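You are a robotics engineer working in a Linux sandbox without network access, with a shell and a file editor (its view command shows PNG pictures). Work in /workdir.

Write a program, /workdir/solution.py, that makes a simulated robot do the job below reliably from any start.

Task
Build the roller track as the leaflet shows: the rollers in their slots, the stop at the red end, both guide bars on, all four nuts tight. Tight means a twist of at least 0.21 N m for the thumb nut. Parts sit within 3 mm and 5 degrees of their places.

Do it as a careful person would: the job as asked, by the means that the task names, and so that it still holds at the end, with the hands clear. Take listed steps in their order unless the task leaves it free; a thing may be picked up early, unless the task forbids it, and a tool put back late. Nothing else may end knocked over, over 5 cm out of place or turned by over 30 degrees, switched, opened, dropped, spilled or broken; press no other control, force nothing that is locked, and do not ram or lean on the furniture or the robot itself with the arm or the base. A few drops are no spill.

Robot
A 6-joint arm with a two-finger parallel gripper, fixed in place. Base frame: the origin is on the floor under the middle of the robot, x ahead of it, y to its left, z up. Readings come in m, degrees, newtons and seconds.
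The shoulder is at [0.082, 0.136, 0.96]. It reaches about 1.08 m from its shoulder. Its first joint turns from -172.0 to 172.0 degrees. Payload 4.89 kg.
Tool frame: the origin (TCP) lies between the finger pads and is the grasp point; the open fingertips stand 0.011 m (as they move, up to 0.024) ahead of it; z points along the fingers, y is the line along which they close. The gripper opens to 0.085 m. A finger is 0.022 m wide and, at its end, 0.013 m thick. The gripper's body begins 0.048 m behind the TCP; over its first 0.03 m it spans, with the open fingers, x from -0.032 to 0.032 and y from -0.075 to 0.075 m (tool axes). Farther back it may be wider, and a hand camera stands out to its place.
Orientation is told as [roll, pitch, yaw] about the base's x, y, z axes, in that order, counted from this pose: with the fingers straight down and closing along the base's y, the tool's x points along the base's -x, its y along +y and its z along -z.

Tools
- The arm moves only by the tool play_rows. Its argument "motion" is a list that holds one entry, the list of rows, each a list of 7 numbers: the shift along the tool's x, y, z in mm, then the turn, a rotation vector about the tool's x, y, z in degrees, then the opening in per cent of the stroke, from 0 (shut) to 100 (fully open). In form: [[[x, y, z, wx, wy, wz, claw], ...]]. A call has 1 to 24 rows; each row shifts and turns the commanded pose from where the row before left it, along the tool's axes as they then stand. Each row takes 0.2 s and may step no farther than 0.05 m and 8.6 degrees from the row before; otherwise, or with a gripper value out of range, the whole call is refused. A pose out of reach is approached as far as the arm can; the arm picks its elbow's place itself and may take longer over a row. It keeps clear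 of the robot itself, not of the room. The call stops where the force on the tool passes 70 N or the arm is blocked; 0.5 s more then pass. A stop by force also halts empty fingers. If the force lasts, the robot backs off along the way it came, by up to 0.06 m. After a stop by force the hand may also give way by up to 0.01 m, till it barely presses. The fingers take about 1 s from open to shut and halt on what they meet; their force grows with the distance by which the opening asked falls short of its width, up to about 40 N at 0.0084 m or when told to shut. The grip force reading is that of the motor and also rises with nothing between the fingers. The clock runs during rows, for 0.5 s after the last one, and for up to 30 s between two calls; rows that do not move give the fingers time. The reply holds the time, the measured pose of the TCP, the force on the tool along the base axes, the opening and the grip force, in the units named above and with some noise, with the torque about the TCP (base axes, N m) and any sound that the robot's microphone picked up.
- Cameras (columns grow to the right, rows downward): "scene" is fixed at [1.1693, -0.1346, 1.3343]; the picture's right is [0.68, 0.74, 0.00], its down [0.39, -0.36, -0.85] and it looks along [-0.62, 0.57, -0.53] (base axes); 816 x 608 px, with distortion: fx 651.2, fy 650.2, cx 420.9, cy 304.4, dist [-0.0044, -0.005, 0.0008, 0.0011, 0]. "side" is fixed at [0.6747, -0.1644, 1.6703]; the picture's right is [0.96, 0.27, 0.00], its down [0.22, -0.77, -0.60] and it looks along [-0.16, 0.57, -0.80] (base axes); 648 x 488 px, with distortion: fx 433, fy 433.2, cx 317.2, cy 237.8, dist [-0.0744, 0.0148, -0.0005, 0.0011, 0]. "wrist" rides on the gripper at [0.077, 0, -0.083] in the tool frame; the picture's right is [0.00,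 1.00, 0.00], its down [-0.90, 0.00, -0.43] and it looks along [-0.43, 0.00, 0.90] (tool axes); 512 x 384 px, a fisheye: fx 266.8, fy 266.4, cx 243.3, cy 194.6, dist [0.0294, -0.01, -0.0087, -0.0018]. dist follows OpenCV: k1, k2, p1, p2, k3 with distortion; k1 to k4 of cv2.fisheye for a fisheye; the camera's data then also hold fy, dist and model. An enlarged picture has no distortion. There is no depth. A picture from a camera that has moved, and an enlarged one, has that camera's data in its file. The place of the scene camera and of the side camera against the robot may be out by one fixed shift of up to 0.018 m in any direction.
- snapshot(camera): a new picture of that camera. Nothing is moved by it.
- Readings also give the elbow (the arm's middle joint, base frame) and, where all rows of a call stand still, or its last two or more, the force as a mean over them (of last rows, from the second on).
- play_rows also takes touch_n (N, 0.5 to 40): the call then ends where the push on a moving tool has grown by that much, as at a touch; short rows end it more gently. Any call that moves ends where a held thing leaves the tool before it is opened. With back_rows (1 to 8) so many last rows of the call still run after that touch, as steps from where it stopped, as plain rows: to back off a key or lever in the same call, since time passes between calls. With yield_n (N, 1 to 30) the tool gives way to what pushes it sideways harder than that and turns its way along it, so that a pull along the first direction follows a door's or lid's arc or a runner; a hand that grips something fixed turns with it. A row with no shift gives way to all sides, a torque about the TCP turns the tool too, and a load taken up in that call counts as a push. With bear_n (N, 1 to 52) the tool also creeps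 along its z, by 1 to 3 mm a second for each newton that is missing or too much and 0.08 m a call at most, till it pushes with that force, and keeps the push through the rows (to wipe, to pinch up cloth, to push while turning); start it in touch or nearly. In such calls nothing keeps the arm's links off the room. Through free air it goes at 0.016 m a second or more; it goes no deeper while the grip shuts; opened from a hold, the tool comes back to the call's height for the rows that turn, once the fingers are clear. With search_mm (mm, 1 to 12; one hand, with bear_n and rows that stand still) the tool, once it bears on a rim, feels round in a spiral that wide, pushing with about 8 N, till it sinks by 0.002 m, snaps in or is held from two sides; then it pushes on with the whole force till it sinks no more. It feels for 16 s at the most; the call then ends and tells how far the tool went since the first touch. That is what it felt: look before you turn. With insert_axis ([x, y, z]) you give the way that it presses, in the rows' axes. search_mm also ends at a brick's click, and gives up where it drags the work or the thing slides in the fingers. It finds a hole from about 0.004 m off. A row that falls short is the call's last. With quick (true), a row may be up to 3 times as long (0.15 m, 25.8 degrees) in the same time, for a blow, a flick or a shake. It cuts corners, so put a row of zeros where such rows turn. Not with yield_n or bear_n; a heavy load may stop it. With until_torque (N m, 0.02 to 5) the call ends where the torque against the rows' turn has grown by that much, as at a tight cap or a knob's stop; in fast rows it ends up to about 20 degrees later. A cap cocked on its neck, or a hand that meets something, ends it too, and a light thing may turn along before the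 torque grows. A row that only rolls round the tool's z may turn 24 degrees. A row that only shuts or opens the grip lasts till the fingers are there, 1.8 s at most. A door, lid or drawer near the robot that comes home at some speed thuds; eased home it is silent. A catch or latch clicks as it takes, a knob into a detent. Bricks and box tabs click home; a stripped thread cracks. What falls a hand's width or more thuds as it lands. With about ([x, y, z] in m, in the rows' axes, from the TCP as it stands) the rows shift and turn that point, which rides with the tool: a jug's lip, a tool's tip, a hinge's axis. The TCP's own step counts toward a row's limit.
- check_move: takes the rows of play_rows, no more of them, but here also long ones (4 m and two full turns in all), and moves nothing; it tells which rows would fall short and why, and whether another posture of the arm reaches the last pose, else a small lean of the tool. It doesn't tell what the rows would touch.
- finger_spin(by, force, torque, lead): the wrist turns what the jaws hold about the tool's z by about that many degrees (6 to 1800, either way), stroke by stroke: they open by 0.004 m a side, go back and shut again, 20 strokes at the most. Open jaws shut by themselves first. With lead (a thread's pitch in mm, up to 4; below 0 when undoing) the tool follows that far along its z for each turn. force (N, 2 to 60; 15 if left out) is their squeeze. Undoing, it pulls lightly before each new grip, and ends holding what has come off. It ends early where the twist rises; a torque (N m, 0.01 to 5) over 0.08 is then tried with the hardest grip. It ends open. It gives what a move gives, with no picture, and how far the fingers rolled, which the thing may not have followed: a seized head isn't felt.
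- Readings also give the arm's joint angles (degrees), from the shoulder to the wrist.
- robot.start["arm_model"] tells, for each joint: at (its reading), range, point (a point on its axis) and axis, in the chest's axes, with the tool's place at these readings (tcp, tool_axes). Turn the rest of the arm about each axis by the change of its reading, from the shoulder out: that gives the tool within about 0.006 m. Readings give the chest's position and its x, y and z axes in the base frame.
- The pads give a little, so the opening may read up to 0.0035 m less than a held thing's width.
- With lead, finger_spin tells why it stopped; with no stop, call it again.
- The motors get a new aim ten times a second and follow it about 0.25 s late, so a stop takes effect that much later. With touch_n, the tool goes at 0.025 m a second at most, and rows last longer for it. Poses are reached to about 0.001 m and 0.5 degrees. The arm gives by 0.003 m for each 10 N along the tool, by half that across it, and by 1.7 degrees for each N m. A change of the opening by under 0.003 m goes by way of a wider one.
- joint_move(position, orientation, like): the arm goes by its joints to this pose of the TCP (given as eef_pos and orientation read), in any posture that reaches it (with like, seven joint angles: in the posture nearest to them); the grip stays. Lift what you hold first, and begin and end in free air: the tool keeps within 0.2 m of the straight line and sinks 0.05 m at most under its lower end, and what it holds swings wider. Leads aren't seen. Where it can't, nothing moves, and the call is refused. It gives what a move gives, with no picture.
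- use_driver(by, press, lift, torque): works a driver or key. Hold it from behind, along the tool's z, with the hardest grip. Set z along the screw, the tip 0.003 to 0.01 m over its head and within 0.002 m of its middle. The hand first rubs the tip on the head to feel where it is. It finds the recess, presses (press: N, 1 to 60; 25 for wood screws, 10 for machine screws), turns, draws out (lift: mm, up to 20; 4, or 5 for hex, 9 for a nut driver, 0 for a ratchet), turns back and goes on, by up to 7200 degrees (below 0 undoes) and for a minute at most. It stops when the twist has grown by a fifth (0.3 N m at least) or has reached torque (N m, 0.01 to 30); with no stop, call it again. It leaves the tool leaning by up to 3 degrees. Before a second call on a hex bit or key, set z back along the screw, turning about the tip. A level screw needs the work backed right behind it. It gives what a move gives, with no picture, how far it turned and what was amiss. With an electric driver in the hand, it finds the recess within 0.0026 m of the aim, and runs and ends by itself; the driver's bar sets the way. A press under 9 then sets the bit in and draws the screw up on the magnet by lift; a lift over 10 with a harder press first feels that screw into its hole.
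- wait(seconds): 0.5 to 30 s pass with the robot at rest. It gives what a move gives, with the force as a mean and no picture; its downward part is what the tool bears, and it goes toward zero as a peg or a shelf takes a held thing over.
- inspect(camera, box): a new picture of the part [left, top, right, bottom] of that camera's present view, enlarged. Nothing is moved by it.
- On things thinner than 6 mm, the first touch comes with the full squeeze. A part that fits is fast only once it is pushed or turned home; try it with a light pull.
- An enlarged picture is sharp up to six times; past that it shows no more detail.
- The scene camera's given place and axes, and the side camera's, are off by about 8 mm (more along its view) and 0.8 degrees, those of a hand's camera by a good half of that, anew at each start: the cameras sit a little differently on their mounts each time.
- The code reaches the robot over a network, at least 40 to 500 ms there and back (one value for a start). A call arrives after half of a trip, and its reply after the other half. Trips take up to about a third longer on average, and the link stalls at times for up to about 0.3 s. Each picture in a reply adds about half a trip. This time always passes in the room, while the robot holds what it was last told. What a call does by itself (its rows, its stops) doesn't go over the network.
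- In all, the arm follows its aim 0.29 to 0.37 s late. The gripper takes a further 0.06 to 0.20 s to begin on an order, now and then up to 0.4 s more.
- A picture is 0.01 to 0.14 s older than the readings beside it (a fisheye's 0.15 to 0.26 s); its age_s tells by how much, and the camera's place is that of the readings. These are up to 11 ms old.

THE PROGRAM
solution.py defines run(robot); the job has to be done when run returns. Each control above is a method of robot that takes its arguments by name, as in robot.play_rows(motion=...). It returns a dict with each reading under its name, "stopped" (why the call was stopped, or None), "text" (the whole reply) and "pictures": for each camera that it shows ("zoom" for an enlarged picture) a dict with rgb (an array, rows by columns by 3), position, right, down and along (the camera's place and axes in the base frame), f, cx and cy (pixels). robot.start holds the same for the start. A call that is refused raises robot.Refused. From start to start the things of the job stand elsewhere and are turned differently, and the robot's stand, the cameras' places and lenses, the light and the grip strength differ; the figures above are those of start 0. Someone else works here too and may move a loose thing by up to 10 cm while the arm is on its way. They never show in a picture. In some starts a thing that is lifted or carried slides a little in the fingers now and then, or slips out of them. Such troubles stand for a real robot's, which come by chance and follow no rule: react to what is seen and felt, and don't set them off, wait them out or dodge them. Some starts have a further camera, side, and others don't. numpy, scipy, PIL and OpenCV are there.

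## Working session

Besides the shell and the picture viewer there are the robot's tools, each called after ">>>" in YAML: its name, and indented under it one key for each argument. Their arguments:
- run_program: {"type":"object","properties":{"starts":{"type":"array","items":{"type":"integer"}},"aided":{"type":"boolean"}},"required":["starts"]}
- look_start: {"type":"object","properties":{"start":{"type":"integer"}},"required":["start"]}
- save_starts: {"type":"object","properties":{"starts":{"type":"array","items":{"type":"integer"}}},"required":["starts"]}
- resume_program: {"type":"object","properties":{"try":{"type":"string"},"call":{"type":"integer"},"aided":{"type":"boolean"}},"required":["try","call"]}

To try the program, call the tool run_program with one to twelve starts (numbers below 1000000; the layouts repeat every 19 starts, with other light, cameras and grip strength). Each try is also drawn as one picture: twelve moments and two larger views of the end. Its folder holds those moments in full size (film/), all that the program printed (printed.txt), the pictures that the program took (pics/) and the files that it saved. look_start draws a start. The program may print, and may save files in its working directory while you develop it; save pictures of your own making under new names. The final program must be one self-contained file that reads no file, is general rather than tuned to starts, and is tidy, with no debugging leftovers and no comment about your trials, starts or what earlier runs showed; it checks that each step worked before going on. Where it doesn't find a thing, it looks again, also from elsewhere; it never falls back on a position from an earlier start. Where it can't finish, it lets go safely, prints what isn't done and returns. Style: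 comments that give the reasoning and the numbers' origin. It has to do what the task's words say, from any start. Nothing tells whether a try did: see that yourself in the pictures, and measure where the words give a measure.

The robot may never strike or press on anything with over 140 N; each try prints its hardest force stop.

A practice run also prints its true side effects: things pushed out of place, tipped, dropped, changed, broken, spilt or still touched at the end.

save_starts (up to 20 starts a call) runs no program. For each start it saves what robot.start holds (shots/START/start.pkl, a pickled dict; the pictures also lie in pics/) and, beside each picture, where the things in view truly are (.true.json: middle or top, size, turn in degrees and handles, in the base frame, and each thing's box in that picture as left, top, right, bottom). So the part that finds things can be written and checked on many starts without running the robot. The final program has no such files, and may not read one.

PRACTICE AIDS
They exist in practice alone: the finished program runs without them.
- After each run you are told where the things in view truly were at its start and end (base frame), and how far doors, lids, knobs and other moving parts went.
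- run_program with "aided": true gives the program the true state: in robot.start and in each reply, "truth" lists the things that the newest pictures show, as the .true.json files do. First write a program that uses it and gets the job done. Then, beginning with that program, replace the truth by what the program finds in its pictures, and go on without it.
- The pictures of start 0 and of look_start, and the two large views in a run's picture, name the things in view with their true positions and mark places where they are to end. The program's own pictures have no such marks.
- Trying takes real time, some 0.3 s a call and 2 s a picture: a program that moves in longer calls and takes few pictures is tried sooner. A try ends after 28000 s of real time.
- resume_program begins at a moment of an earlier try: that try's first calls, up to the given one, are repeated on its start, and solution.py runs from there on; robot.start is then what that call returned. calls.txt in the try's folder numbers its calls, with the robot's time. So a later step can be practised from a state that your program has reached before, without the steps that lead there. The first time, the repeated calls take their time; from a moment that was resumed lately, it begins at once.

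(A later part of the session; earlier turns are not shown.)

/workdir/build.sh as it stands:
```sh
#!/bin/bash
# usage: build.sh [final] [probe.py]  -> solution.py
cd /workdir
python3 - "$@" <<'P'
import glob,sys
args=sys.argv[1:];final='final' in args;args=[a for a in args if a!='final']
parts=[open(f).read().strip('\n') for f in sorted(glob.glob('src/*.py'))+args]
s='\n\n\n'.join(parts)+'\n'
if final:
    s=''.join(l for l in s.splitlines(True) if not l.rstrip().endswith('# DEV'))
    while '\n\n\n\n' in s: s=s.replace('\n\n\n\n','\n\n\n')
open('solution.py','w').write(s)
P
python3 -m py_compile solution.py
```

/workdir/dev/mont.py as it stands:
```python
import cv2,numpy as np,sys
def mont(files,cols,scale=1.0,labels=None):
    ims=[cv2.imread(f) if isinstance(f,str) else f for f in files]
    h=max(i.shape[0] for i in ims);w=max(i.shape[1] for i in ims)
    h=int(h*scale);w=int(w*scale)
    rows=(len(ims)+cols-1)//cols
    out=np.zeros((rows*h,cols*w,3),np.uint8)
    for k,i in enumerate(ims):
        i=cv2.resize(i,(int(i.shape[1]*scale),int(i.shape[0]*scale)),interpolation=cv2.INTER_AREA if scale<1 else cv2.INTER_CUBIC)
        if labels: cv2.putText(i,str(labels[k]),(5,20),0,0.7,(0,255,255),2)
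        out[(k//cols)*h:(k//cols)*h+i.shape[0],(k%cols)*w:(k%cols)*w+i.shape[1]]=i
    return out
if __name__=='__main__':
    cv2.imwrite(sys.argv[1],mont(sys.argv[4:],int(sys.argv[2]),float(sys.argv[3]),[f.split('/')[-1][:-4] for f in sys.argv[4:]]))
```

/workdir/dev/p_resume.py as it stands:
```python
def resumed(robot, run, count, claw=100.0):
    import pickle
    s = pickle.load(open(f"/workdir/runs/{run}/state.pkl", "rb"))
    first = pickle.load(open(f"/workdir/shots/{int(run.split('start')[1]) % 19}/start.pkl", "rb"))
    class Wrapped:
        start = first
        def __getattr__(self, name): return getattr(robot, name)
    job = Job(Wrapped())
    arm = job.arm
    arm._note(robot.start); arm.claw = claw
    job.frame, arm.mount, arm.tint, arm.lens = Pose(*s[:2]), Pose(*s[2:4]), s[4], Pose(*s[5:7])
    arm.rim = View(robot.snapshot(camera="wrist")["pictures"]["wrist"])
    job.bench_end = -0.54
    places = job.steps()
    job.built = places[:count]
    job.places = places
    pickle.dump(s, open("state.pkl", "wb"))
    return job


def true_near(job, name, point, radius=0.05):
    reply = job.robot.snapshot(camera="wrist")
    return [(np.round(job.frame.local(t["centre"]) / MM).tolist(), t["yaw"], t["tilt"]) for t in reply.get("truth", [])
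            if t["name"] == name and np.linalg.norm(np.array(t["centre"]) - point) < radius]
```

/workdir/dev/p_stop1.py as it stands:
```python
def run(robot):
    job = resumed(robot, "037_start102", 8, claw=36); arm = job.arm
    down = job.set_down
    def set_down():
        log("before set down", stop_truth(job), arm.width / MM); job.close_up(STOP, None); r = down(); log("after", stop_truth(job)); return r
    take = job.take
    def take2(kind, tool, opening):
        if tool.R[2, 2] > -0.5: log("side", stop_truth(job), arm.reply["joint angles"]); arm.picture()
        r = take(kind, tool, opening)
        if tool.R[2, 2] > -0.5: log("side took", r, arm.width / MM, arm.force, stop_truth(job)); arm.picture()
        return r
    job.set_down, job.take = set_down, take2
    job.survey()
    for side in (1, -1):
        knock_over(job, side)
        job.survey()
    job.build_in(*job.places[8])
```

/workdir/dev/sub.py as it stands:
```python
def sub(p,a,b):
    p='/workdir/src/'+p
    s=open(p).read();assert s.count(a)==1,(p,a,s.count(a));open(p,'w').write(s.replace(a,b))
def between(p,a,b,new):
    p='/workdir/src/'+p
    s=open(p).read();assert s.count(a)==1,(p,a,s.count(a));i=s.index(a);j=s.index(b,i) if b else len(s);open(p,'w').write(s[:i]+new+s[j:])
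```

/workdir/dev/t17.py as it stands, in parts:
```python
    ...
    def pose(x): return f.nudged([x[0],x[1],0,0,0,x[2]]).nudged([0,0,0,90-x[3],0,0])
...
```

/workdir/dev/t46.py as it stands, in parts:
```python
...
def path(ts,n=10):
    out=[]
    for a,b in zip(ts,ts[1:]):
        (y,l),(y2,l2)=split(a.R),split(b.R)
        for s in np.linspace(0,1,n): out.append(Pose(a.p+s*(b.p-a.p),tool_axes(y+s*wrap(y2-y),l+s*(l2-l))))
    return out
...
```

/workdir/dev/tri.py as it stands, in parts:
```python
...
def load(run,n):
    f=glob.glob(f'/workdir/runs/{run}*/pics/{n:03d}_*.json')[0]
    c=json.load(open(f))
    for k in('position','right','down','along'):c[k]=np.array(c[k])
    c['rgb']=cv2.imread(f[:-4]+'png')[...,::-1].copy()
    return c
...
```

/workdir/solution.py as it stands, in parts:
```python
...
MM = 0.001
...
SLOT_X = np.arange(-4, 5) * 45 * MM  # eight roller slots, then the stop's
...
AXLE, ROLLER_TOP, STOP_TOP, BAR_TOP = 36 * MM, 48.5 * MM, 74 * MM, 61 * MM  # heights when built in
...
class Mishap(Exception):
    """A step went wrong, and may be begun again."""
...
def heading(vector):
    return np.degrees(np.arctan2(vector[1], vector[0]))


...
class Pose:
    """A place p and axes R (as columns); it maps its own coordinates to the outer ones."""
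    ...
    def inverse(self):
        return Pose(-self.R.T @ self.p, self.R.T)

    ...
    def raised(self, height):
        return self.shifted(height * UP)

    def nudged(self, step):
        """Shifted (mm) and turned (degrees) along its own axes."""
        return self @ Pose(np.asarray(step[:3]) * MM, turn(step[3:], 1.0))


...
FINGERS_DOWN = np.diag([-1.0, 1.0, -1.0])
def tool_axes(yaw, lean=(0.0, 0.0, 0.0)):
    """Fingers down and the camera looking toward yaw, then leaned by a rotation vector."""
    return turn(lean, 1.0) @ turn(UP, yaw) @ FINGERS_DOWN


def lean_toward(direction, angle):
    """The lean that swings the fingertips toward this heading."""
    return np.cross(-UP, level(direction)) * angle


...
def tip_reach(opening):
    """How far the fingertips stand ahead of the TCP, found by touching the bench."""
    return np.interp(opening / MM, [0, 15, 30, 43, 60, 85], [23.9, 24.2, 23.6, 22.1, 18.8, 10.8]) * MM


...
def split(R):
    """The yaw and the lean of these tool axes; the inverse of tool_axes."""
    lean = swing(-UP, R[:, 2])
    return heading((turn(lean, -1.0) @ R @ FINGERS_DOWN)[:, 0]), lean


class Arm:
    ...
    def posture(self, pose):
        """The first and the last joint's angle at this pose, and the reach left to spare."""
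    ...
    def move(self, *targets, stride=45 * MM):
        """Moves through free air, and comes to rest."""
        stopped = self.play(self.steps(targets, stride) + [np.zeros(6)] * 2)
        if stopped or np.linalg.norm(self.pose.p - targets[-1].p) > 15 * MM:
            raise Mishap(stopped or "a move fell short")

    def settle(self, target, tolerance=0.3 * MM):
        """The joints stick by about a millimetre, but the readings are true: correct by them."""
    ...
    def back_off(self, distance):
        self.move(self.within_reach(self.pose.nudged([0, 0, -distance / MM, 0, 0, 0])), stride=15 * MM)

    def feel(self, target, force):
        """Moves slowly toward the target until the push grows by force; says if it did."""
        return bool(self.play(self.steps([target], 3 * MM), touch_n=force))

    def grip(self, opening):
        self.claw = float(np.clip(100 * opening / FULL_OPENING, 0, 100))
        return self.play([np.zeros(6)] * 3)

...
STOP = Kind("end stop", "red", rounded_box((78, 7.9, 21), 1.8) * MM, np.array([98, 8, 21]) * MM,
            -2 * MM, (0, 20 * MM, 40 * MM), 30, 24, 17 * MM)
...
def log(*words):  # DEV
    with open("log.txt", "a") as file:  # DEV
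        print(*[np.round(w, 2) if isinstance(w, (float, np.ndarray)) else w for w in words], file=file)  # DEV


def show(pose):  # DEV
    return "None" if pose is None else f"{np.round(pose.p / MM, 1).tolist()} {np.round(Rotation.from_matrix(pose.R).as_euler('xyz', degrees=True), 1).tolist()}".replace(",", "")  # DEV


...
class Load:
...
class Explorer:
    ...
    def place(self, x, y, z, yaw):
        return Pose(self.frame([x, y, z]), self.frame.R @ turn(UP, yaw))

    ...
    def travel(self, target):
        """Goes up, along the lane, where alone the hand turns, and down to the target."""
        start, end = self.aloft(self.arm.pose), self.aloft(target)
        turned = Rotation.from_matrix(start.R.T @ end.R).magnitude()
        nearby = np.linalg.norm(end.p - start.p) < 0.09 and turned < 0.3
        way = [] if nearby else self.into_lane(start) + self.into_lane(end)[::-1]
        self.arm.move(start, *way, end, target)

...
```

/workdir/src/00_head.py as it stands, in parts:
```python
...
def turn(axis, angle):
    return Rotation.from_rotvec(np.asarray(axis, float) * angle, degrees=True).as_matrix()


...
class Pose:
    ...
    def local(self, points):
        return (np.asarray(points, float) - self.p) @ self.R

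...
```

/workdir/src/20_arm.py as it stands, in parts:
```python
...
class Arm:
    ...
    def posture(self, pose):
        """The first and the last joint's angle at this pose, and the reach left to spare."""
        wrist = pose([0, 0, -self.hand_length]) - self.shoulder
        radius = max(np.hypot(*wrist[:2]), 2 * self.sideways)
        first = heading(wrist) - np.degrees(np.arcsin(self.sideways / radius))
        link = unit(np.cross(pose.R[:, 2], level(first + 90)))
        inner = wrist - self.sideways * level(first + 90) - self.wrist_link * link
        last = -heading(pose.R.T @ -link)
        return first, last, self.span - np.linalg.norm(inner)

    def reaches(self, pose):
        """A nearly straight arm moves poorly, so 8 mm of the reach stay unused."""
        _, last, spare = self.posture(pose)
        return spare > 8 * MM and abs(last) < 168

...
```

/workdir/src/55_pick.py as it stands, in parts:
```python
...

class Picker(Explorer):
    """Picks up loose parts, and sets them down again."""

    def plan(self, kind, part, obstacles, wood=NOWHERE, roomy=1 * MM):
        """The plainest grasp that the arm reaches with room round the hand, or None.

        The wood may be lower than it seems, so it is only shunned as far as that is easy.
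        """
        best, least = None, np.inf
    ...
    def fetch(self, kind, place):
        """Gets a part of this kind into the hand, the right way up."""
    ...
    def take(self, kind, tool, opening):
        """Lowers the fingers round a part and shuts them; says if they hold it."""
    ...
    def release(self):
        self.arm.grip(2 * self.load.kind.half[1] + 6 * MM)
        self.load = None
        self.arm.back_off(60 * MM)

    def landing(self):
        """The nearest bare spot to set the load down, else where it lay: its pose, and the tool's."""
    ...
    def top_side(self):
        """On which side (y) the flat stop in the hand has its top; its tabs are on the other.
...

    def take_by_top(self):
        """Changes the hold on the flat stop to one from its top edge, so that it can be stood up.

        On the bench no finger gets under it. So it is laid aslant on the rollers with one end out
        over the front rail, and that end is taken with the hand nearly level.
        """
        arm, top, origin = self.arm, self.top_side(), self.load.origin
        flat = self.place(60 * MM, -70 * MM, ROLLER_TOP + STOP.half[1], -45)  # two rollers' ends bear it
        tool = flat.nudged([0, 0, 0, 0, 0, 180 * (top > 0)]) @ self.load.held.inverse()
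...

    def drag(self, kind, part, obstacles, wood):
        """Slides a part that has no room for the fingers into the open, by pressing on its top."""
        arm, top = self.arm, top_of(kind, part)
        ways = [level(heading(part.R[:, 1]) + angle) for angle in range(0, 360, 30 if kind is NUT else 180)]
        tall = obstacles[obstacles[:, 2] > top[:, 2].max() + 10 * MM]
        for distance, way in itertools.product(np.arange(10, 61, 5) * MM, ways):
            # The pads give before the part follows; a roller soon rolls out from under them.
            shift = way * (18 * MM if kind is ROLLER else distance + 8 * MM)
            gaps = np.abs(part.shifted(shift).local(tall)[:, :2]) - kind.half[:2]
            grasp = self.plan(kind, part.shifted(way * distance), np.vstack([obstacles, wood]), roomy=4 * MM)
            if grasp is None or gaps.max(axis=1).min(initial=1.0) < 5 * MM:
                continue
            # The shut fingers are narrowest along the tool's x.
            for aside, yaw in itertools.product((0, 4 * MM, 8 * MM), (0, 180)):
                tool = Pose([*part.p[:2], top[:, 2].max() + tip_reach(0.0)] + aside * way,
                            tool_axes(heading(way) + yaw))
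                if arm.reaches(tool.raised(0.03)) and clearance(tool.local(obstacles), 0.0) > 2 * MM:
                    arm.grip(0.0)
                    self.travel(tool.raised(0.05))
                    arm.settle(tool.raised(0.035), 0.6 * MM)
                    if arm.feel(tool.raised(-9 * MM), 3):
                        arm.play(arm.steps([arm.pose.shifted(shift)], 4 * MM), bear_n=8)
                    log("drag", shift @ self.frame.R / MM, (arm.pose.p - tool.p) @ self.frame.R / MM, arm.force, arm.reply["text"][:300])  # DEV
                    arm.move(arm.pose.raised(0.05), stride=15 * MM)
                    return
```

```bash
cd /workdir && python3 - <<'E'
import sys; sys.path.insert(0,'dev')
from sub import *
between('src/55_pick.py','    def take_by_top(self):','    def drag(self', '''    def sideways_grasp(self, x):
        """A place for the flat stop, aslant on the rollers with one end out over the front rail.

        Gives it with the way of the tool, from upright over the frame to nearly level round that end.
        """
        flat = self.place(x + 15 * MM, -70 * MM, ROLLER_TOP + STOP.half[1], -45)  # two rollers' ends bear it
        yaw = heading(-flat.R[:, 0])
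        # The fingers slope by 15 degrees to keep the knuckles off the bench. As they shut they
        # lift the stop's top edge to that slope, which puts their tips 5 mm over its middle.
        R = tool_axes(yaw, lean_toward(heading(flat.R[:, 1]), 75))
        tool = Pose(flat([OVERHANG, 0, 5 * MM]) - tip_reach(2 * STOP.half[1]) * R[:, 2], R)
        ready, high = tool.nudged([0, 0, -45, 0, 0, 0]), flat([OVERHANG, 0.08, 0.11])
        return flat, [Pose(high, tool_axes(yaw)), Pose(high, R), ready.raised(0.07), ready], tool

    def take_by_top(self):
        """Changes the hold on the flat stop to one from its top edge, so that it can be stood up.

        On the bench no finger gets under it, so this is done on the rollers.
        """
        arm, top, origin, opening = self.arm, self.top_side(), self.load.origin, 46 * MM
        for x in SLOT_X[5:0:-1]:  # the level hand points away from the robot, and the elbow must not fold up
            flat, way, tool = self.sideways_grasp(x)
            if all(arm.span - arm.posture(pose)[2] > 0.22 for pose in way):
                break
        over = flat.nudged([0, 0, 0, 0, 0, 180 * (top > 0)]) @ self.load.held.inverse()
        self.travel(over.raised(0.02))
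        arm.settle(over.raised(0.01))
        arm.feel(over.raised(-2 * MM), 2)
        self.release()
        arm.grip(opening)
        self.travel(way[0])
        try:
            arm.move(*way[1:], stride=25 * MM)
            if self.take(STOP, tool, opening):
                origin = origin.raised(STOP.half[2] - STOP.half[1])
                self.load = Load(STOP, Pose([-OVERHANG, 0, tip_reach(arm.width)], FINGERS_DOWN), origin)
            else:
                arm.grip(opening)
                arm.back_off(45 * MM)
        finally:  # no other move may begin with the hand level
            arm.move(arm.pose.raised(0.08), *way[1::-1], stride=25 * MM)
        if self.load is None:
            raise Mishap("it could not be taken by its top")

''')
sub('src/55_pick.py','''class Picker(Explorer):''','''OVERHANG = 62 * MM  # so far from its middle a stop that lies aslant on the rollers is beyond the rail


class Picker(Explorer):''')
E
cat dev/sub.py
cat > dev/p_dry.py <<'E'
def run(robot):
    import pickle, glob
    here = [d for d in glob.glob("/workdir/runs/037_start*") if np.allclose(json_pos(d), robot.start["pictures"]["scene"]["position"], atol=1e-3)][0]
    job = resumed(robot, here.split("/")[-1], 0); arm = job.arm
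    arm.move(arm.pose.raised(0.03))
    for x in SLOT_X[5:0:-1]:
        flat, way, tool = job.sideways_grasp(x)
        log(x / MM, [int((arm.span - arm.posture(pose)[2]) / MM) for pose in way])
        if all(arm.span - arm.posture(pose)[2] > 0.22 for pose in way):
            break
    arm.grip(46 * MM); job.travel(way[0])
    try:
        for w in way[1:]:
            arm.move(w, stride=25 * MM)
            log("at", show(w.inverse() @ arm.pose), arm.reply["joint angles"], arm.force, arm.reply["time_s"])
        job.take(STOP, tool, 46 * MM)
        log("tool", show(tool.inverse() @ arm.pose), arm.force)
        robot.snapshot(camera="scene")
        arm.move(arm.pose.raised(0.08), *way[1::-1], stride=25 * MM)
        log("back", show(way[0].inverse() @ arm.pose), arm.reply["joint angles"], arm.force)
    except Mishap as m:
        log("MISHAP", m, show(way[-1].inverse() @ arm.pose), arm.reply["joint angles"])


def json_pos(d):
    import json
    return json.load(open(d + "/pics/000_scene.json"))["position"]
E
./build.sh dev/p_resume.py dev/p_dry.py; sed -n '/def sideways_grasp/,/def drag/p' solution.py | head -60
```

```text
def sub(p,a,b):
    p='/workdir/src/'+p
    s=open(p).read();assert s.count(a)==1,(p,a,s.count(a));open(p,'w').write(s.replace(a,b))
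def between(p,a,b,new):
    p='/workdir/src/'+p
    s=open(p).read();assert s.count(a)==1,(p,a,s.count(a));i=s.index(a);j=s.index(b,i) if b else len(s);open(p,'w').write(s[:i]+new+s[j:])Traceback (most recent call last):
  File "<stdin>", line 3, in <module>
  File "/workdir/dev/sub.py", line 6, in between
    s=open(p).read();assert s.count(a)==1,(p,a,s.count(a));i=s.index(a);j=s.index(b,i) if b else len(s);open(p,'w').write(s[:i]+new+s[j:])
      ~~~~^^^
FileNotFoundError: [Errno 2] No such file or directory: '/workdir/src/src/55_pick.py'
```

```bash
cd /workdir && python3 - <<'E'
import sys; sys.path.insert(0,'dev')
from sub import *
between('55_pick.py','    def take_by_top(self):','    def drag(self', '''    def sideways_grasp(self, x):
        """A place for the flat stop, aslant on the rollers with one end out over the front rail.

        Gives also the tool's way from upright over the frame, and its nearly level pose round that end.
        """
        flat = self.place(x + 15 * MM, -70 * MM, ROLLER_TOP + STOP.half[1], -45)  # two rollers' ends bear it
        yaw = heading(-flat.R[:, 0])
        # The fingers slope by 15 degrees to keep the knuckles off the bench. As they shut they
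        # lift the stop's top edge to that slope, which puts their tips 5 mm over its middle.
        R = tool_axes(yaw, lean_toward(heading(flat.R[:, 1]), 75))
        tool = Pose(flat([OVERHANG, 0, 5 * MM]) - tip_reach(2 * STOP.half[1]) * R[:, 2], R)
        ready, high = tool.nudged([0, 0, -45, 0, 0, 0]), flat([OVERHANG, 0.08, 0.11])
        return flat, [Pose(high, tool_axes(yaw)), Pose(high, R), ready.raised(0.07), ready], tool

    def take_by_top(self):
        """Changes the hold on the flat stop to one from its top edge, so that it can be stood up.

        On the bench no finger gets under it, so this is done on the rollers.
        """
        arm, top, origin, opening = self.arm, self.top_side(), self.load.origin, 46 * MM
        for x in SLOT_X[5:0:-1]:  # the level hand points away from the robot, and the elbow must not fold up
            flat, way, tool = self.sideways_grasp(x)
            if all(arm.span - arm.posture(pose)[2] > 0.22 for pose in way):
                break
        over = flat.nudged([0, 0, 0, 0, 0, 180 * (top > 0)]) @ self.load.held.inverse()
        self.travel(over.raised(0.02))
        arm.settle(over.raised(0.01))
        arm.feel(over.raised(-2 * MM), 2)
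        self.release()
        arm.grip(opening)
        self.travel(way[0])
        try:
            arm.move(*way[1:], stride=25 * MM)
            if self.take(STOP, tool, opening):
                origin = origin.raised(STOP.half[2] - STOP.half[1])
                self.load = Load(STOP, Pose([-OVERHANG, 0, tip_reach(arm.width)], FINGERS_DOWN), origin)
            else:
                arm.grip(opening)
                arm.back_off(45 * MM)
        finally:  # no other move may begin with the hand level
            arm.move(arm.pose.raised(0.08), *way[1::-1], stride=25 * MM)
        if self.load is None:
            raise Mishap("it could not be taken by its top")

''')
sub('55_pick.py','''class Picker(Explorer):''','''OVERHANG = 62 * MM  # so far from its middle a stop that lies aslant on the rollers is beyond the rail


class Picker(Explorer):''')
sub('20_arm.py','radius = max(np.hypot(*wrist[:2]), 2 * self.sideways)','radius = max(np.hypot(*wrist[:2]), 1.1 * self.sideways)')
E
./build.sh dev/p_resume.py dev/p_dry.py; grep -c sideways_grasp solution.py
```

```text
3
```

>>> run_program:
  starts: [100,105,106,110,102]
  aided: true

```text
start 100: the program ran to its end; ended at 33 s after 18 calls; force stops 0; side effects: none; picture: runs/041_start100/film.png
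truly, at the start (base frame, m): track roller middle [0.039, 0.694, 0.752], turned 126.0 degrees; track roller middle [0.09, 0.596, 0.766], turned -45.0 degrees; track roller middle [0.129, 0.557, 0.766], turned -45.0 degrees; track roller middle [0.169, 0.517, 0.766], turned -45.0 degrees; track roller middle [0.573, 0.134, 0.766], turned -53.0 degrees; track roller middle [0.607, 0.089, 0.766], turned -53.0 degrees; track roller middle [0.641, 0.045, 0.766], turned -53.0 degrees; track roller middle [0.674, 0.0, 0.766], turned -53.0 degrees; end stop middle [0.273, 0.806, 0.761], turned 167.0 degrees; guide bar middle [0.449, 0.553, 0.748], turned -44.0 degrees; guide bar middle [0.421, 0.462, 0.748], turned -45.0 degrees; thumb nut middle [0.708, 0.3, 0.749], turned -27.0 degrees; thumb nut middle [0.728, 0.183, 0.749], turned -90.0 degrees; thumb nut middle [0.632, 0.37, 0.749], turned -68.0 degrees; thumb nut middle [0.777, 0.248, 0.749], turned -88.0 degrees; roller holder middle [0.624, 0.067, 0.755], turned -53.0 degrees
truly, at the end (base frame, m): track roller middle [0.039, 0.694, 0.752], turned 126.0 degrees; track roller middle [0.09, 0.596, 0.766], turned -45.0 degrees; track roller middle [0.129, 0.557, 0.766], turned -45.0 degrees; track roller middle [0.169, 0.517, 0.766], turned -45.0 degrees; track roller middle [0.573, 0.134, 0.766], turned -53.0 degrees; track roller middle [0.607, 0.089, 0.766], turned -53.0 degrees; track roller middle [0.641, 0.045, 0.766], turned -53.0 degrees; track roller middle [0.674, 0.0, 0.766], turned -53.0 degrees; end stop middle [0.273, 0.806, 0.761], turned 167.0 degrees; guide bar middle [0.449, 0.553, 0.748], turned -44.0 degrees; guide bar middle [0.421, 0.462, 0.748], turned -45.0 degrees; thumb nut middle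 [0.708, 0.3, 0.749], turned -27.0 degrees; thumb nut middle [0.728, 0.183, 0.749], turned -90.0 degrees; thumb nut middle [0.632, 0.37, 0.749], turned -68.0 degrees; thumb nut middle [0.777, 0.248, 0.749], turned -88.0 degrees; roller holder middle [0.109, 0.576, 0.755], turned -45.0 degrees

start 105: the program ran to its end; ended at 32 s after 13 calls; force stops 0; side effects: none; picture: runs/041_start105/film.png
truly, at the start (base frame, m): track roller middle [0.115, 0.644, 0.766], turned -50.0 degrees; track roller middle [0.151, 0.601, 0.766], turned -50.0 degrees; track roller middle [0.187, 0.557, 0.766], turned -50.0 degrees; track roller middle [0.222, 0.514, 0.766], turned -50.0 degrees; track roller middle [0.604, 0.123, 0.766], turned -40.0 degrees; track roller middle [0.647, 0.086, 0.766], turned -40.0 degrees; track roller middle [0.69, 0.05, 0.766], turned -40.0 degrees; track roller middle [0.734, -0.049, 0.752], turned -31.0 degrees; end stop middle [0.275, 0.785, 0.761], turned 131.0 degrees; guide bar middle [0.61, 0.444, 0.748], turned -42.0 degrees; guide bar middle [0.487, 0.471, 0.748], turned -47.0 degrees; thumb nut middle [0.711, 0.249, 0.749], turned -108.0 degrees; thumb nut middle [0.788, 0.181, 0.749], turned 109.0 degrees; thumb nut middle [0.786, 0.401, 0.749], turned 9.0 degrees; thumb nut middle [0.857, 0.137, 0.749], turned 176.0 degrees; roller holder middle [0.668, 0.068, 0.755], turned -40.0 degrees
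truly, at the end (base frame, m): track roller middle [0.115, 0.644, 0.766], turned -50.0 degrees; track roller middle [0.151, 0.601, 0.766], turned -50.0 degrees; track roller middle [0.187, 0.557, 0.766], turned -50.0 degrees; track roller middle [0.222, 0.514, 0.766], turned -50.0 degrees; track roller middle [0.604, 0.123, 0.766], turned -40.0 degrees; track roller middle [0.647, 0.086, 0.766], turned -40.0 degrees; track roller middle [0.69, 0.05, 0.766], turned -40.0 degrees; track roller middle [0.734, -0.049, 0.752], turned -31.0 degrees; end stop middle [0.275, 0.785, 0.761], turned 131.0 degrees; guide bar middle [0.61, 0.444, 0.748], turned -42.0 degrees; guide bar middle [0.487, 0.471, 0.748], turned -47.0 degrees; thumb nut middle [0.711, 0.249, 0.749], turned -108.0 degrees; thumb nut middle [0.788, 0.181, 0.749], turned 109.0 degrees; thumb nut middle [0.786, 0.401, 0.749], turned 9.0 degrees; thumb nut middle [0.857, 0.137, 0.749], turned 176.0 degrees; roller holder middle [0.169, 0.579, 0.755], turned -50.0 degrees

start 106: the program ran to its end; ended at 32 s after 14 calls; force stops 0; side effects: none; picture: runs/041_start106/film.png
truly, at the start (base frame, m): track roller middle [0.031, 0.817, 0.752], turned -68.0 degrees; track roller middle [0.028, 0.661, 0.766], turned -48.0 degrees; track roller middle [0.066, 0.62, 0.766], turned -48.0 degrees; track roller middle [0.104, 0.579, 0.766], turned -48.0 degrees; track roller middle [0.457, 0.183, 0.766], turned -44.0 degrees; track roller middle [0.498, 0.144, 0.766], turned -44.0 degrees; track roller middle [0.538, 0.105, 0.766], turned -44.0 degrees; track roller middle [0.675, 0.132, 0.752], turned 161.0 degrees; end stop middle [0.258, 0.832, 0.761], turned -80.0 degrees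; guide bar middle [0.416, 0.586, 0.748], turned -45.0 degrees; guide bar middle [0.35, 0.576, 0.748], turned -46.0 degrees; thumb nut middle [0.551, 0.334, 0.749], turned -152.0 degrees; thumb nut middle [0.509, 0.31, 0.749], turned -44.0 degrees; thumb nut middle [0.65, 0.26, 0.749], turned 85.0 degrees; thumb nut middle [0.736, 0.313, 0.749], turned 140.0 degrees; roller holder middle [0.047, 0.641, 0.755], turned -48.0 degrees
truly, at the end (base frame, m): track roller middle [0.031, 0.817, 0.752], turned -68.0 degrees; track roller middle [0.028, 0.661, 0.766], turned -48.0 degrees; track roller middle [0.066, 0.62, 0.766], turned -48.0 degrees; track roller middle [0.104, 0.579, 0.766], turned -48.0 degrees; track roller middle [0.457, 0.183, 0.766], turned -44.0 degrees; track roller middle [0.498, 0.144, 0.766], turned -44.0 degrees; track roller middle [0.538, 0.105, 0.766], turned -44.0 degrees; track roller middle [0.675, 0.132, 0.752], turned 161.0 degrees; end stop middle [0.258, 0.832, 0.761], turned -80.0 degrees; guide bar middle [0.416, 0.586, 0.748], turned -45.0 degrees; guide bar middle [0.35, 0.576, 0.748], turned -46.0 degrees; thumb nut middle [0.551, 0.334, 0.749], turned -152.0 degrees; thumb nut middle [0.509, 0.31, 0.749], turned -44.0 degrees; thumb nut middle [0.65, 0.26, 0.749], turned 85.0 degrees; thumb nut middle [0.736, 0.313, 0.749], turned 140.0 degrees; roller holder middle [0.518, 0.125, 0.755], turned -44.0 degrees

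start 110: the program ran to its end; ended at 38 s after 16 calls; force stops 0; side effects: none; picture: runs/041_start110/film.png
truly, at the start (base frame, m): track roller middle [0.0, 0.641, 0.766], turned -34.0 degrees; track roller middle [0.046, 0.609, 0.766], turned -34.0 degrees; track roller middle [0.092, 0.578, 0.766], turned -34.0 degrees; track roller middle [0.138, 0.546, 0.766], turned -34.0 degrees; track roller middle [0.477, 0.209, 0.766], turned -48.0 degrees; track roller middle [0.515, 0.168, 0.766], turned -48.0 degrees; track roller middle [0.553, 0.127, 0.766], turned -48.0 degrees; track roller middle [0.591, 0.085, 0.766], turned -48.0 degrees; end stop middle [0.22, 0.825, 0.761], turned 75.0 degrees; guide bar middle [0.471, 0.577, 0.748], turned 132.0 degrees; guide bar middle [0.391, 0.53, 0.748], turned 123.0 degrees; thumb nut middle [0.589, 0.346, 0.749], turned -111.0 degrees; thumb nut middle [0.668, 0.384, 0.749], turned -146.0 degrees; thumb nut middle [0.737, 0.409, 0.749], turned 59.0 degrees; thumb nut middle [0.69, 0.179, 0.749], turned 132.0 degrees; roller holder middle [0.069, 0.594, 0.755], turned -34.0 degrees
truly, at the end (base frame, m): track roller middle [0.0, 0.641, 0.766], turned -34.0 degrees; track roller middle [0.046, 0.609, 0.766], turned -34.0 degrees; track roller middle [0.092, 0.578, 0.766], turned -34.0 degrees; track roller middle [0.138, 0.546, 0.766], turned -34.0 degrees; track roller middle [0.477, 0.209, 0.766], turned -48.0 degrees; track roller middle [0.515, 0.168, 0.766], turned -48.0 degrees; track roller middle [0.553, 0.127, 0.766], turned -48.0 degrees; track roller middle [0.591, 0.085, 0.766], turned -48.0 degrees; end stop middle [0.22, 0.825, 0.761], turned 75.0 degrees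; guide bar middle [0.471, 0.577, 0.748], turned 132.0 degrees; guide bar middle [0.391, 0.53, 0.748], turned 123.0 degrees; thumb nut middle [0.589, 0.346, 0.749], turned -111.0 degrees; thumb nut middle [0.668, 0.384, 0.749], turned -146.0 degrees; thumb nut middle [0.737, 0.409, 0.749], turned 59.0 degrees; thumb nut middle [0.69, 0.179, 0.749], turned 132.0 degrees; roller holder middle [0.534, 0.147, 0.755], turned -48.0 degrees

start 102: the program ran to its end; ended at 36 s after 17 calls; force stops 0; side effects: none; picture: runs/041_start102/film.png
truly, at the start (base frame, m): track roller middle [0.081, 0.816, 0.766], turned -45.0 degrees; track roller middle [0.121, 0.776, 0.766], turned -45.0 degrees; track roller middle [0.16, 0.736, 0.766], turned -45.0 degrees; track roller middle [0.2, 0.697, 0.766], turned -45.0 degrees; track roller middle [0.54, 0.286, 0.766], turned -43.0 degrees; track roller middle [0.581, 0.248, 0.766], turned -43.0 degrees; track roller middle [0.622, 0.209, 0.766], turned -43.0 degrees; track roller middle [0.663, 0.171, 0.766], turned -43.0 degrees; end stop middle [0.291, 0.943, 0.761], turned -59.0 degrees; guide bar middle [0.538, 0.574, 0.748], turned -44.0 degrees; guide bar middle [0.441, 0.566, 0.748], turned -49.0 degrees; thumb nut middle [0.614, 0.405, 0.749], turned -136.0 degrees; thumb nut middle [0.727, 0.365, 0.749], turned 14.0 degrees; thumb nut middle [0.758, 0.556, 0.749], turned -149.0 degrees; thumb nut middle [0.797, 0.304, 0.749], turned -1.0 degrees; roller holder middle [0.601, 0.229, 0.755], turned -43.0 degrees
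truly, at the end (base frame, m): track roller middle [0.081, 0.816, 0.766], turned -45.0 degrees; track roller middle [0.121, 0.776, 0.766], turned -45.0 degrees; track roller middle [0.16, 0.736, 0.766], turned -45.0 degrees; track roller middle [0.2, 0.697, 0.766], turned -45.0 degrees; track roller middle [0.54, 0.286, 0.766], turned -43.0 degrees; track roller middle [0.581, 0.248, 0.766], turned -43.0 degrees; track roller middle [0.622, 0.209, 0.766], turned -43.0 degrees; track roller middle [0.663, 0.171, 0.766], turned -43.0 degrees; end stop middle [0.291, 0.943, 0.761], turned -59.0 degrees; guide bar middle [0.538, 0.574, 0.748], turned -44.0 degrees; guide bar middle [0.441, 0.566, 0.748], turned -49.0 degrees; thumb nut middle [0.614, 0.405, 0.749], turned -136.0 degrees; thumb nut middle [0.727, 0.365, 0.749], turned 14.0 degrees; thumb nut middle [0.758, 0.556, 0.749], turned -149.0 degrees; thumb nut middle [0.797, 0.304, 0.749], turned -1.0 degrees; roller holder middle [0.601, 0.229, 0.755], turned -43.0 degrees
```

```bash
cd /workdir && for d in runs/041_*; do echo $d; cat $d/log.txt; done; python3 dev/mont.py view/a.png 3 0.7 $(for d in runs/041_*; do ls $d/pics/*scene.png | tail -1; done)
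```

```text
runs/041_start100
45.0 [340, 175, 133, 192]
0.0 [329, 185, 151, 201]
-45.0 [323, 201, 161, 202]
-90.0 [322, 219, 176, 202]
-135.0 [325, 239, 216, 225]
at [-1.3 -1.6 -0.2] [0.2 0.3 -0.1] [64.3, 42.7, 0.0, 145.8, 246.9, 150.9, -61.9] [-0.32 -0.32  1.34] 10.6
at [0.0 0.6 -0.3] [0.0 0.0 0.0] [92.1, 22.2, 0.0, 149.6, 163.7, 164.9, 8.5] [-0.39  0.01 -1.61] 12.9
at [0.9 -0.0 0.3] [0.0 0.0 0.0] [92.0, 40.7, 0.0, 148.4, 181.4, 164.9, 8.0] [ 0.08  0.18 -0.19] 14.5
take: miss [ 0.79 -1.15  1.18] [ 0.  -0.6 -0.1] None
empty 0.3
tool [0.1 0.2 -0.0] [-0.2 0.0 0.0] [-0.04  0.19 -0.21]
back [0.3 0.5 -0.3] [0.2 0.0 0.0] [32.7, -6.8, 0.0, 133.4, 126.8, 90.2, -57.1] [-0.33  0.1  -0.35]
runs/041_start102
45.0 [412, 297, 251, 283]
at [0.2 -0.0 0.1] [0.2 -0.2 -0.2] [45.6, 43.8, 0.0, 137.5, 250.6, 133.5, -75.6] [-0.36 -0.29  1.24] 11.6
at [-1.2 1.3 1.0] [0.2 0.1 -0.1] [68.8, 46.0, 0.0, 144.0, 243.6, 154.4, -56.5] [-0.27 -0.38 -0.08] 14.0
at [1.0 -0.5 -2.8] [-0.3 0.1 -0.2] [69.2, 59.7, 0.0, 140.1, 252.1, 154.5, -55.3] [-0.2  -0.18 -0.09] 15.9
take: miss [ 1.12 -0.66 -0.41] [-0.4 -0.1 -0.3] None
empty 0.4
tool [-0.1 0.5 -0.2] [0.1 0.0 0.2] [-0.13  0.24  0.18]
back [-0.0 -0.5 -0.5] [-0.0 -0.2 0.1] [25.6, 7.0, 0.0, 119.5, 126.6, 89.8, -64.3] [-0.36  0.16  0.35]
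runs/041_start105
45.0 [398, 226, 147, 203]
0.0 [384, 226, 166, 216]
-45.0 [374, 233, 186, 230]
-90.0 [368, 245, 204, 242]
-135.0 [366, 262, 219, 249]
at [0.0 0.5 1.3] [0.1 0.1 -0.1] [51.8, 44.0, 0.0, 142.6, 253.2, 139.7, -71.8] [-0.07 -0.18  1.33] 12.3
at [-0.7 0.5 -0.3] [0.1 0.3 -0.1] [78.7, 41.6, 0.0, 149.1, 226.4, 161.5, -37.3] [-0.41  0.29 -0.66] 14.9
at [0.4 0.7 0.0] [-0.4 -0.4 0.1] [78.4, 58.5, 0.0, 144.9, 240.4, 160.6, -38.4] [-0.1   0.14 -0.07] 16.8
take: miss [-0.22 -0.25  1.03] [-0.2  0.   0. ] None
empty 0.0
tool [-0.1 -0.2 0.9] [0.1 -0.2 -0.0] [-0.28 -0.02  0.26]
back [0.5 -0.3 -0.0] [-0.2 0.1 0.0] [27.3, 0.3, 0.0, 126.7, 126.8, 90.0, -62.6] [-0.5  -0.35 -0.14]
runs/041_start106
45.0 [322, 204, 163, 201]
0.0 [322, 223, 182, 203]
-45.0 [326, 243, 227, 234]
at [0.9 -0.0 0.5] [0.2 -0.2 -0.1] [65.8, 42.9, 0.0, 145.6, 246.0, 151.7, -60.7] [-0.39 -0.6   1.7 ] 11.7
at [0.0 0.4 0.8] [-0.1 0.2 0.0] [93.2, 20.8, 0.0, 147.9, 156.3, 164.6, 12.8] [-0.62 -0.35 -1.4 ] 14.2
at [-0.6 -0.4 0.0] [-0.1 -0.1 -0.1] [93.2, 38.5, 0.0, 147.0, 173.9, 164.6, 11.8] [-0.34  0.13  0.02] 16.1
take: miss [ 0.17 -0.2  -0.51] [ 0.7 -0.3  0. ] None
empty 0.1
tool [0.3 -0.2 -0.4] [0.2 -0.2 0.1] [-0.02  0.11  0.1 ]
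back [0.3 -0.0 0.4] [-0.0 -0.5 0.2] [33.8, -6.7, 0.0, 133.4, 127.0, 89.6, -56.0] [-0.23 -0.25 -0.06]
runs/041_start110
45.0 [329, 186, 152, 202]
0.0 [323, 202, 162, 202]
-45.0 [322, 221, 178, 203]
-90.0 [326, 241, 221, 229]
at [0.4 0.3 0.5] [-0.1 -0.1 0.2] [64.7, 42.8, 0.0, 146.0, 246.6, 150.7, -61.0] [-0.21 -0.4   1.2 ] 13.0
at [-0.8 0.1 0.2] [-0.1 -0.1 0.2] [92.5, 21.8, 0.0, 149.0, 162.0, 164.7, 9.3] [-0.52 -0.35 -1.16] 15.7
at [1.5 -0.3 -0.1] [0.0 -0.0 -0.3] [92.6, 39.6, 0.0, 147.9, 178.0, 164.8, 9.6] [-0.31  0.25 -0.06] 17.8
take: miss [-0.16 -0.05 -0.36] [ 0.7 -1.2  0.3] None
empty 0.0
tool [-0.2 -0.0 -0.5] [-0.0 0.1 -0.1] [ 0.05 -0.1  -0.11]
back [-0.4 -0.5 0.1] [-0.1 0.1 0.1] [33.4, -6.4, 0.0, 132.9, 126.4, 90.0, -56.6] [-0.52 -0.2  -0.13]
```

View /workdir/view/a.png

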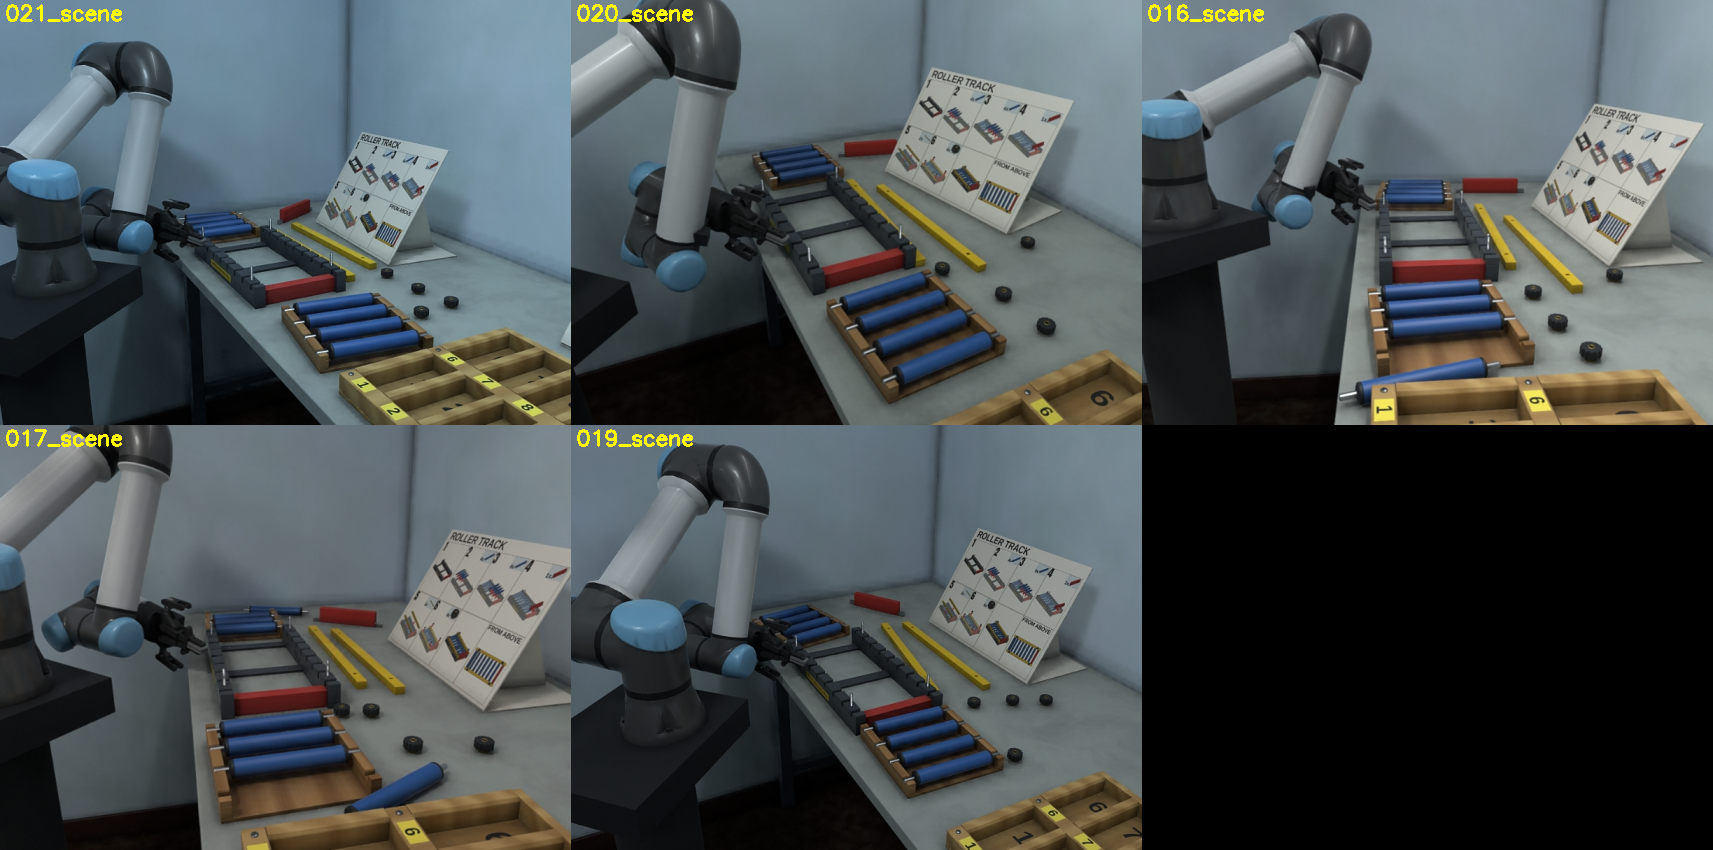

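```bash
cd /workdir && for s in 100 105 106 110 102; do d=runs/037_start$s; echo $s; grep -n "BUILT\|MISHAP" $d/log.txt | head -10 | tail -4; grep -c MISHAP $d/log.txt; done; head -3 runs/037_start100/calls.txt; sed -n 288,292p runs/037_start102/calls.txt | cut -c1-150
```

```text
100
71:BUILT roller 410.0
82:BUILT roller 462.5
91:BUILT end stop 510.4
117:BUILT guide bar 577.8
0
105
71:BUILT roller 474.3
82:BUILT roller 541.1
91:BUILT end stop 602.4
112:BUILT guide bar 670.3
5
106
65:BUILT roller 466.9
76:BUILT roller 520.4
87:BUILT roller 579.7
96:BUILT end stop 650.3
4
110
71:BUILT roller 488.0
82:BUILT roller 537.2
91:BUILT end stop 594.6
112:BUILT guide bar 666.0
0
102
69:BUILT roller 458.4
80:BUILT roller 514.7
89:BUILT end stop 577.1
115:BUILT guide bar 648.7
0
1 2.5 s play_rows
2 2.5 s snapshot
3 6.6 s play_rows
288 512.6 s play_rows
289 514.7 s play_rows
290 514.9 s inspect
291 520.2 s play_rows
292 522.2 s play_rows
```

```bash
cd /workdir && grep -n " 462.5 s" runs/037_start100/calls.txt; cat > dev/p_stop.py <<'E'
def stop_truth(job):
    reply = job.robot.snapshot(camera="scene")
    return [(np.round(job.frame.local(t["centre"]) / MM).tolist(), t["yaw"], t["tilt"]) for t in reply.get("truth", []) if t["name"] == "end stop"]


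def knock_over(job, side):
    arm = job.arm
    job.fetch(STOP, job.places[8][1])
    rest, tool = job.landing()
    tilts = [rest @ Pose([0, 0, 4 * MM], turn((1, 0, 0), 32 * s)) @ job.load.held.inverse() for s in (side, -side)]
    tilted = [t for t in tilts if arm.reaches(t) and arm.reaches(t.raised(0.05))][0]
    job.travel(tilted.raised(0.02)); arm.feel(tilted.raised(-0.01), 3)
    arm.grip(60 * MM); job.load = None; arm.back_off(60 * MM)
    log("KNOCKED", stop_truth(job))
E
sed -i 's/037_start102/037_start100/' dev/p_stop1.py; ./build.sh dev/p_resume.py dev/p_stop.py dev/p_stop1.py
```

```text
293:293 462.5 s play_rows
```

>>> resume_program:
  try: "037_start100"
  call: 293
  aided: true

```text
start 100: the program ran to its end; ended at 909 s after 242 calls; force stops 0; side effects: none; picture: runs/042_start100/film.png
truly, at the start (base frame, m): track roller middle [0.039, 0.694, 0.752], turned 126.0 degrees; track roller middle [0.09, 0.596, 0.766], turned -45.0 degrees; track roller middle [0.129, 0.557, 0.766], turned -45.0 degrees; track roller middle [0.169, 0.517, 0.766], turned -45.0 degrees; track roller middle [0.573, 0.134, 0.766], turned -53.0 degrees; track roller middle [0.607, 0.089, 0.766], turned -53.0 degrees; track roller middle [0.641, 0.045, 0.766], turned -53.0 degrees; track roller middle [0.674, 0.0, 0.766], turned -53.0 degrees; end stop middle [0.273, 0.806, 0.761], turned 167.0 degrees; guide bar middle [0.449, 0.553, 0.748], turned -44.0 degrees; guide bar middle [0.421, 0.462, 0.748], turned -45.0 degrees; thumb nut middle [0.708, 0.3, 0.749], turned -27.0 degrees; thumb nut middle [0.728, 0.183, 0.749], turned -90.0 degrees; thumb nut middle [0.632, 0.37, 0.749], turned -68.0 degrees; thumb nut middle [0.777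, 0.248, 0.749], turned -88.0 degrees; roller holder middle [0.624, 0.067, 0.755], turned -53.0 degrees
truly, at the end (base frame, m): track roller middle [0.223, 0.464, 0.776], turned 135.0 degrees; track roller middle [0.253, 0.431, 0.776], turned -45.0 degrees; track roller middle [0.287, 0.4, 0.776], turned -45.0 degrees; track roller middle [0.318, 0.368, 0.776], turned -45.0 degrees; track roller middle [0.349, 0.336, 0.776], turned -45.0 degrees; track roller middle [0.381, 0.304, 0.776], turned -45.0 degrees; track roller middle [0.414, 0.273, 0.776], turned -45.0 degrees; track roller middle [0.444, 0.24, 0.776], turned -45.0 degrees; end stop middle [0.477, 0.208, 0.793], turned 135.0 degrees; guide bar middle [0.449, 0.553, 0.748], turned -44.0 degrees; guide bar middle [0.421, 0.462, 0.748], turned -45.0 degrees; thumb nut middle [0.708, 0.3, 0.749], turned -27.0 degrees; thumb nut middle [0.728, 0.183, 0.749], turned -90.0 degrees; thumb nut middle [0.632, 0.37, 0.749], turned -68.0 degrees; thumb nut middle [0.777, 0.248, 0.749], turned -88.0 degrees; roller holder middle [0.624, 0.067, 0.755], turned -53.0 degrees
```

```bash
cd /workdir && cut -c1-190 runs/042_start100/log.txt | grep -v "trial"; cat runs/042_start100/printed.txt
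```

```text
survey [0, 1, 2, 8] end -0.54 [-80.7 348.2 133.5] [64.0 0.0 -4.3]
locate end stop True [-389.7 283.2 21.0] [0.0 0.0 122.0] [-386.5 277.6 21.0] [0.0 0.0 122.2]
near [-386.5 277.6 21.1] [-0.0 -0.1 122.2] grasp [0.0 0.0 21.7] [180.0 0.0 180.0] 28.0
take: miss [-0.47 -0.26  0.65] [-0.7  0.  -0.6] None
lifted [-0.0 -0.0 22.0] [-180.0 -0.5 -180.0] 16.0 31.0 [-0.06  0.1  -1.22]
KNOCKED [([-330.0, 228.0, 8.0], 135.0, 90)]
survey [0, 1, 2, 9] end -0.54 [-80.9 348.0 133.5] [64.0 0.0 -4.2]
locate end stop False [-330.0 225.5 21.0] [0.0 0.0 89.5] [-329.5 227.9 8.0] [0.0 0.0 89.9]
near [-329.4 227.9 8.3] [-0.0 -0.4 90.0] grasp [0.0 0.0 17.0] [180.0 0.0 180.0] 54.0
take: miss [-0.24  1.37  0.68] [-0.5  0.3  0. ] None
lifted [-0.2 -0.0 16.5] [180.0 -0.0 180.0] 42.0 30.6 [-0.26 -0.36 -1.3 ]
in hand [-0.0 -0.1 16.5] [-180.0 -0.2 180.0] 42.0
tabs [np.float64(1.0), np.float64(0.0)]
side [([-120.0, -71.0, 56.0], -136.0, 90)] [92.1, 41.1, 0.0, 148.4, 181.0, 165.1, 8.7]
take: miss [-1.01 -1.42 -0.14] [-0.8  0.1 -0.3] None
side took True 15.8 [-0.05  0.02  0.02] [([-118.0, -68.0, 61.0], 0.0, 77)]
before set down [([-63.0, -13.0, 138.0], 0.0, 1)] 15.8
SET DOWN [133.3 270.9 21.0] [0.0 0.0 180.0] [195.3 270.9 45.2] [180.0 0.0 -0.0]
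after [([137.0, 268.0, 21.0], 45.0, 0)]
survey [0, 1, 2, 7] end -0.55 [-80.7 353.3 133.5] [64.0 0.0 -3.1]
locate end stop True [128.2 269.8 21.0] [0.0 0.0 180.0] [136.1 268.9 21.0] [0.0 0.0 -179.8]
near [136.0 268.9 20.9] [-0.0 -0.1 -179.6] grasp [-20.0 0.0 21.7] [180.0 0.0 180.0] 28.0
take: miss [-0.55  0.44 -0.31] [-0.2 -0.5 -0.1] None
lifted [-19.6 0.0 22.0] [180.0 0.1 180.0] 15.9 30.3 [-0.16 -0.38 -1.36]
KNOCKED [([326.0, 298.0, 8.0], 44.0, 90)]
survey [0, 1, 2, 8] end -0.54 [-81.5 354.0 133.5] [64.0 0.0 -2.9]
locate end stop False [328.1 297.9 21.0] [0.0 0.0 179.2] [326.4 298.3 8.0] [0.0 0.0 179.3]
near [326.2 298.1 8.2] [0.0 -0.4 179.1] grasp [0.0 0.0 17.0] [180.0 0.0 180.0] 54.0
take: miss [0.04 0.19 0.62] [-1.2  0.6 -0.1] None
lifted [0.2 -0.0 17.0] [180.0 -0.1 180.0] 42.1 30.3 [-0.15 -0.06 -1.28]
in hand [0.0 -0.1 17.1] [-180.0 -0.3 -179.9] 42.1
tabs [np.float64(0.0), np.float64(1.0)]
side [([-119.0, -69.0, 56.0], 52.0, 90)] [92.7, 39.5, 0.0, 148.4, 177.8, 164.6, 10.4]
take: miss [-0.11 -0.43  0.02] [0.2 0.7 0.6] None
side took True 16.1 [0.04 0.1  0.36] [([-116.0, -66.0, 61.0], 179.0, 77)]
before set down [([-63.0, -13.0, 136.0], 180.0, 2)] 16.1
SET DOWN [133.3 270.9 21.0] [0.0 0.0 180.0] [195.3 270.9 45.2] [180.0 0.0 -0.0]
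after [([132.0, 270.0, 21.0], -135.0, 0)]
locate end stop True [123.3 271.8 21.0] [0.0 0.0 180.0] [131.1 271.0 21.0] [0.0 0.0 179.9]
near [131.0 271.0 20.9] [-0.0 0.1 179.9] grasp [-21.1 0.0 21.6] [-180.0 5.0 -180.0] 28.0
take: miss [0.79 0.19 0.18] [ 0.1 -0.2 -0.4] None
lifted [-18.9 0.0 23.3] [180.0 -5.1 180.0] 16.1 30.6 [ 0.15 -0.19 -1.22]
in hand [-18.2 -0.2 23.1] [-179.9 -5.1 179.8] 16.1
seat [ 0.59  0.23 -0.08] [-0.6 -0.4  0.4] [ 0.16 -0.14  0.03] touched
shows end stop 3887 0.99
BUILT end stop 909.1
```

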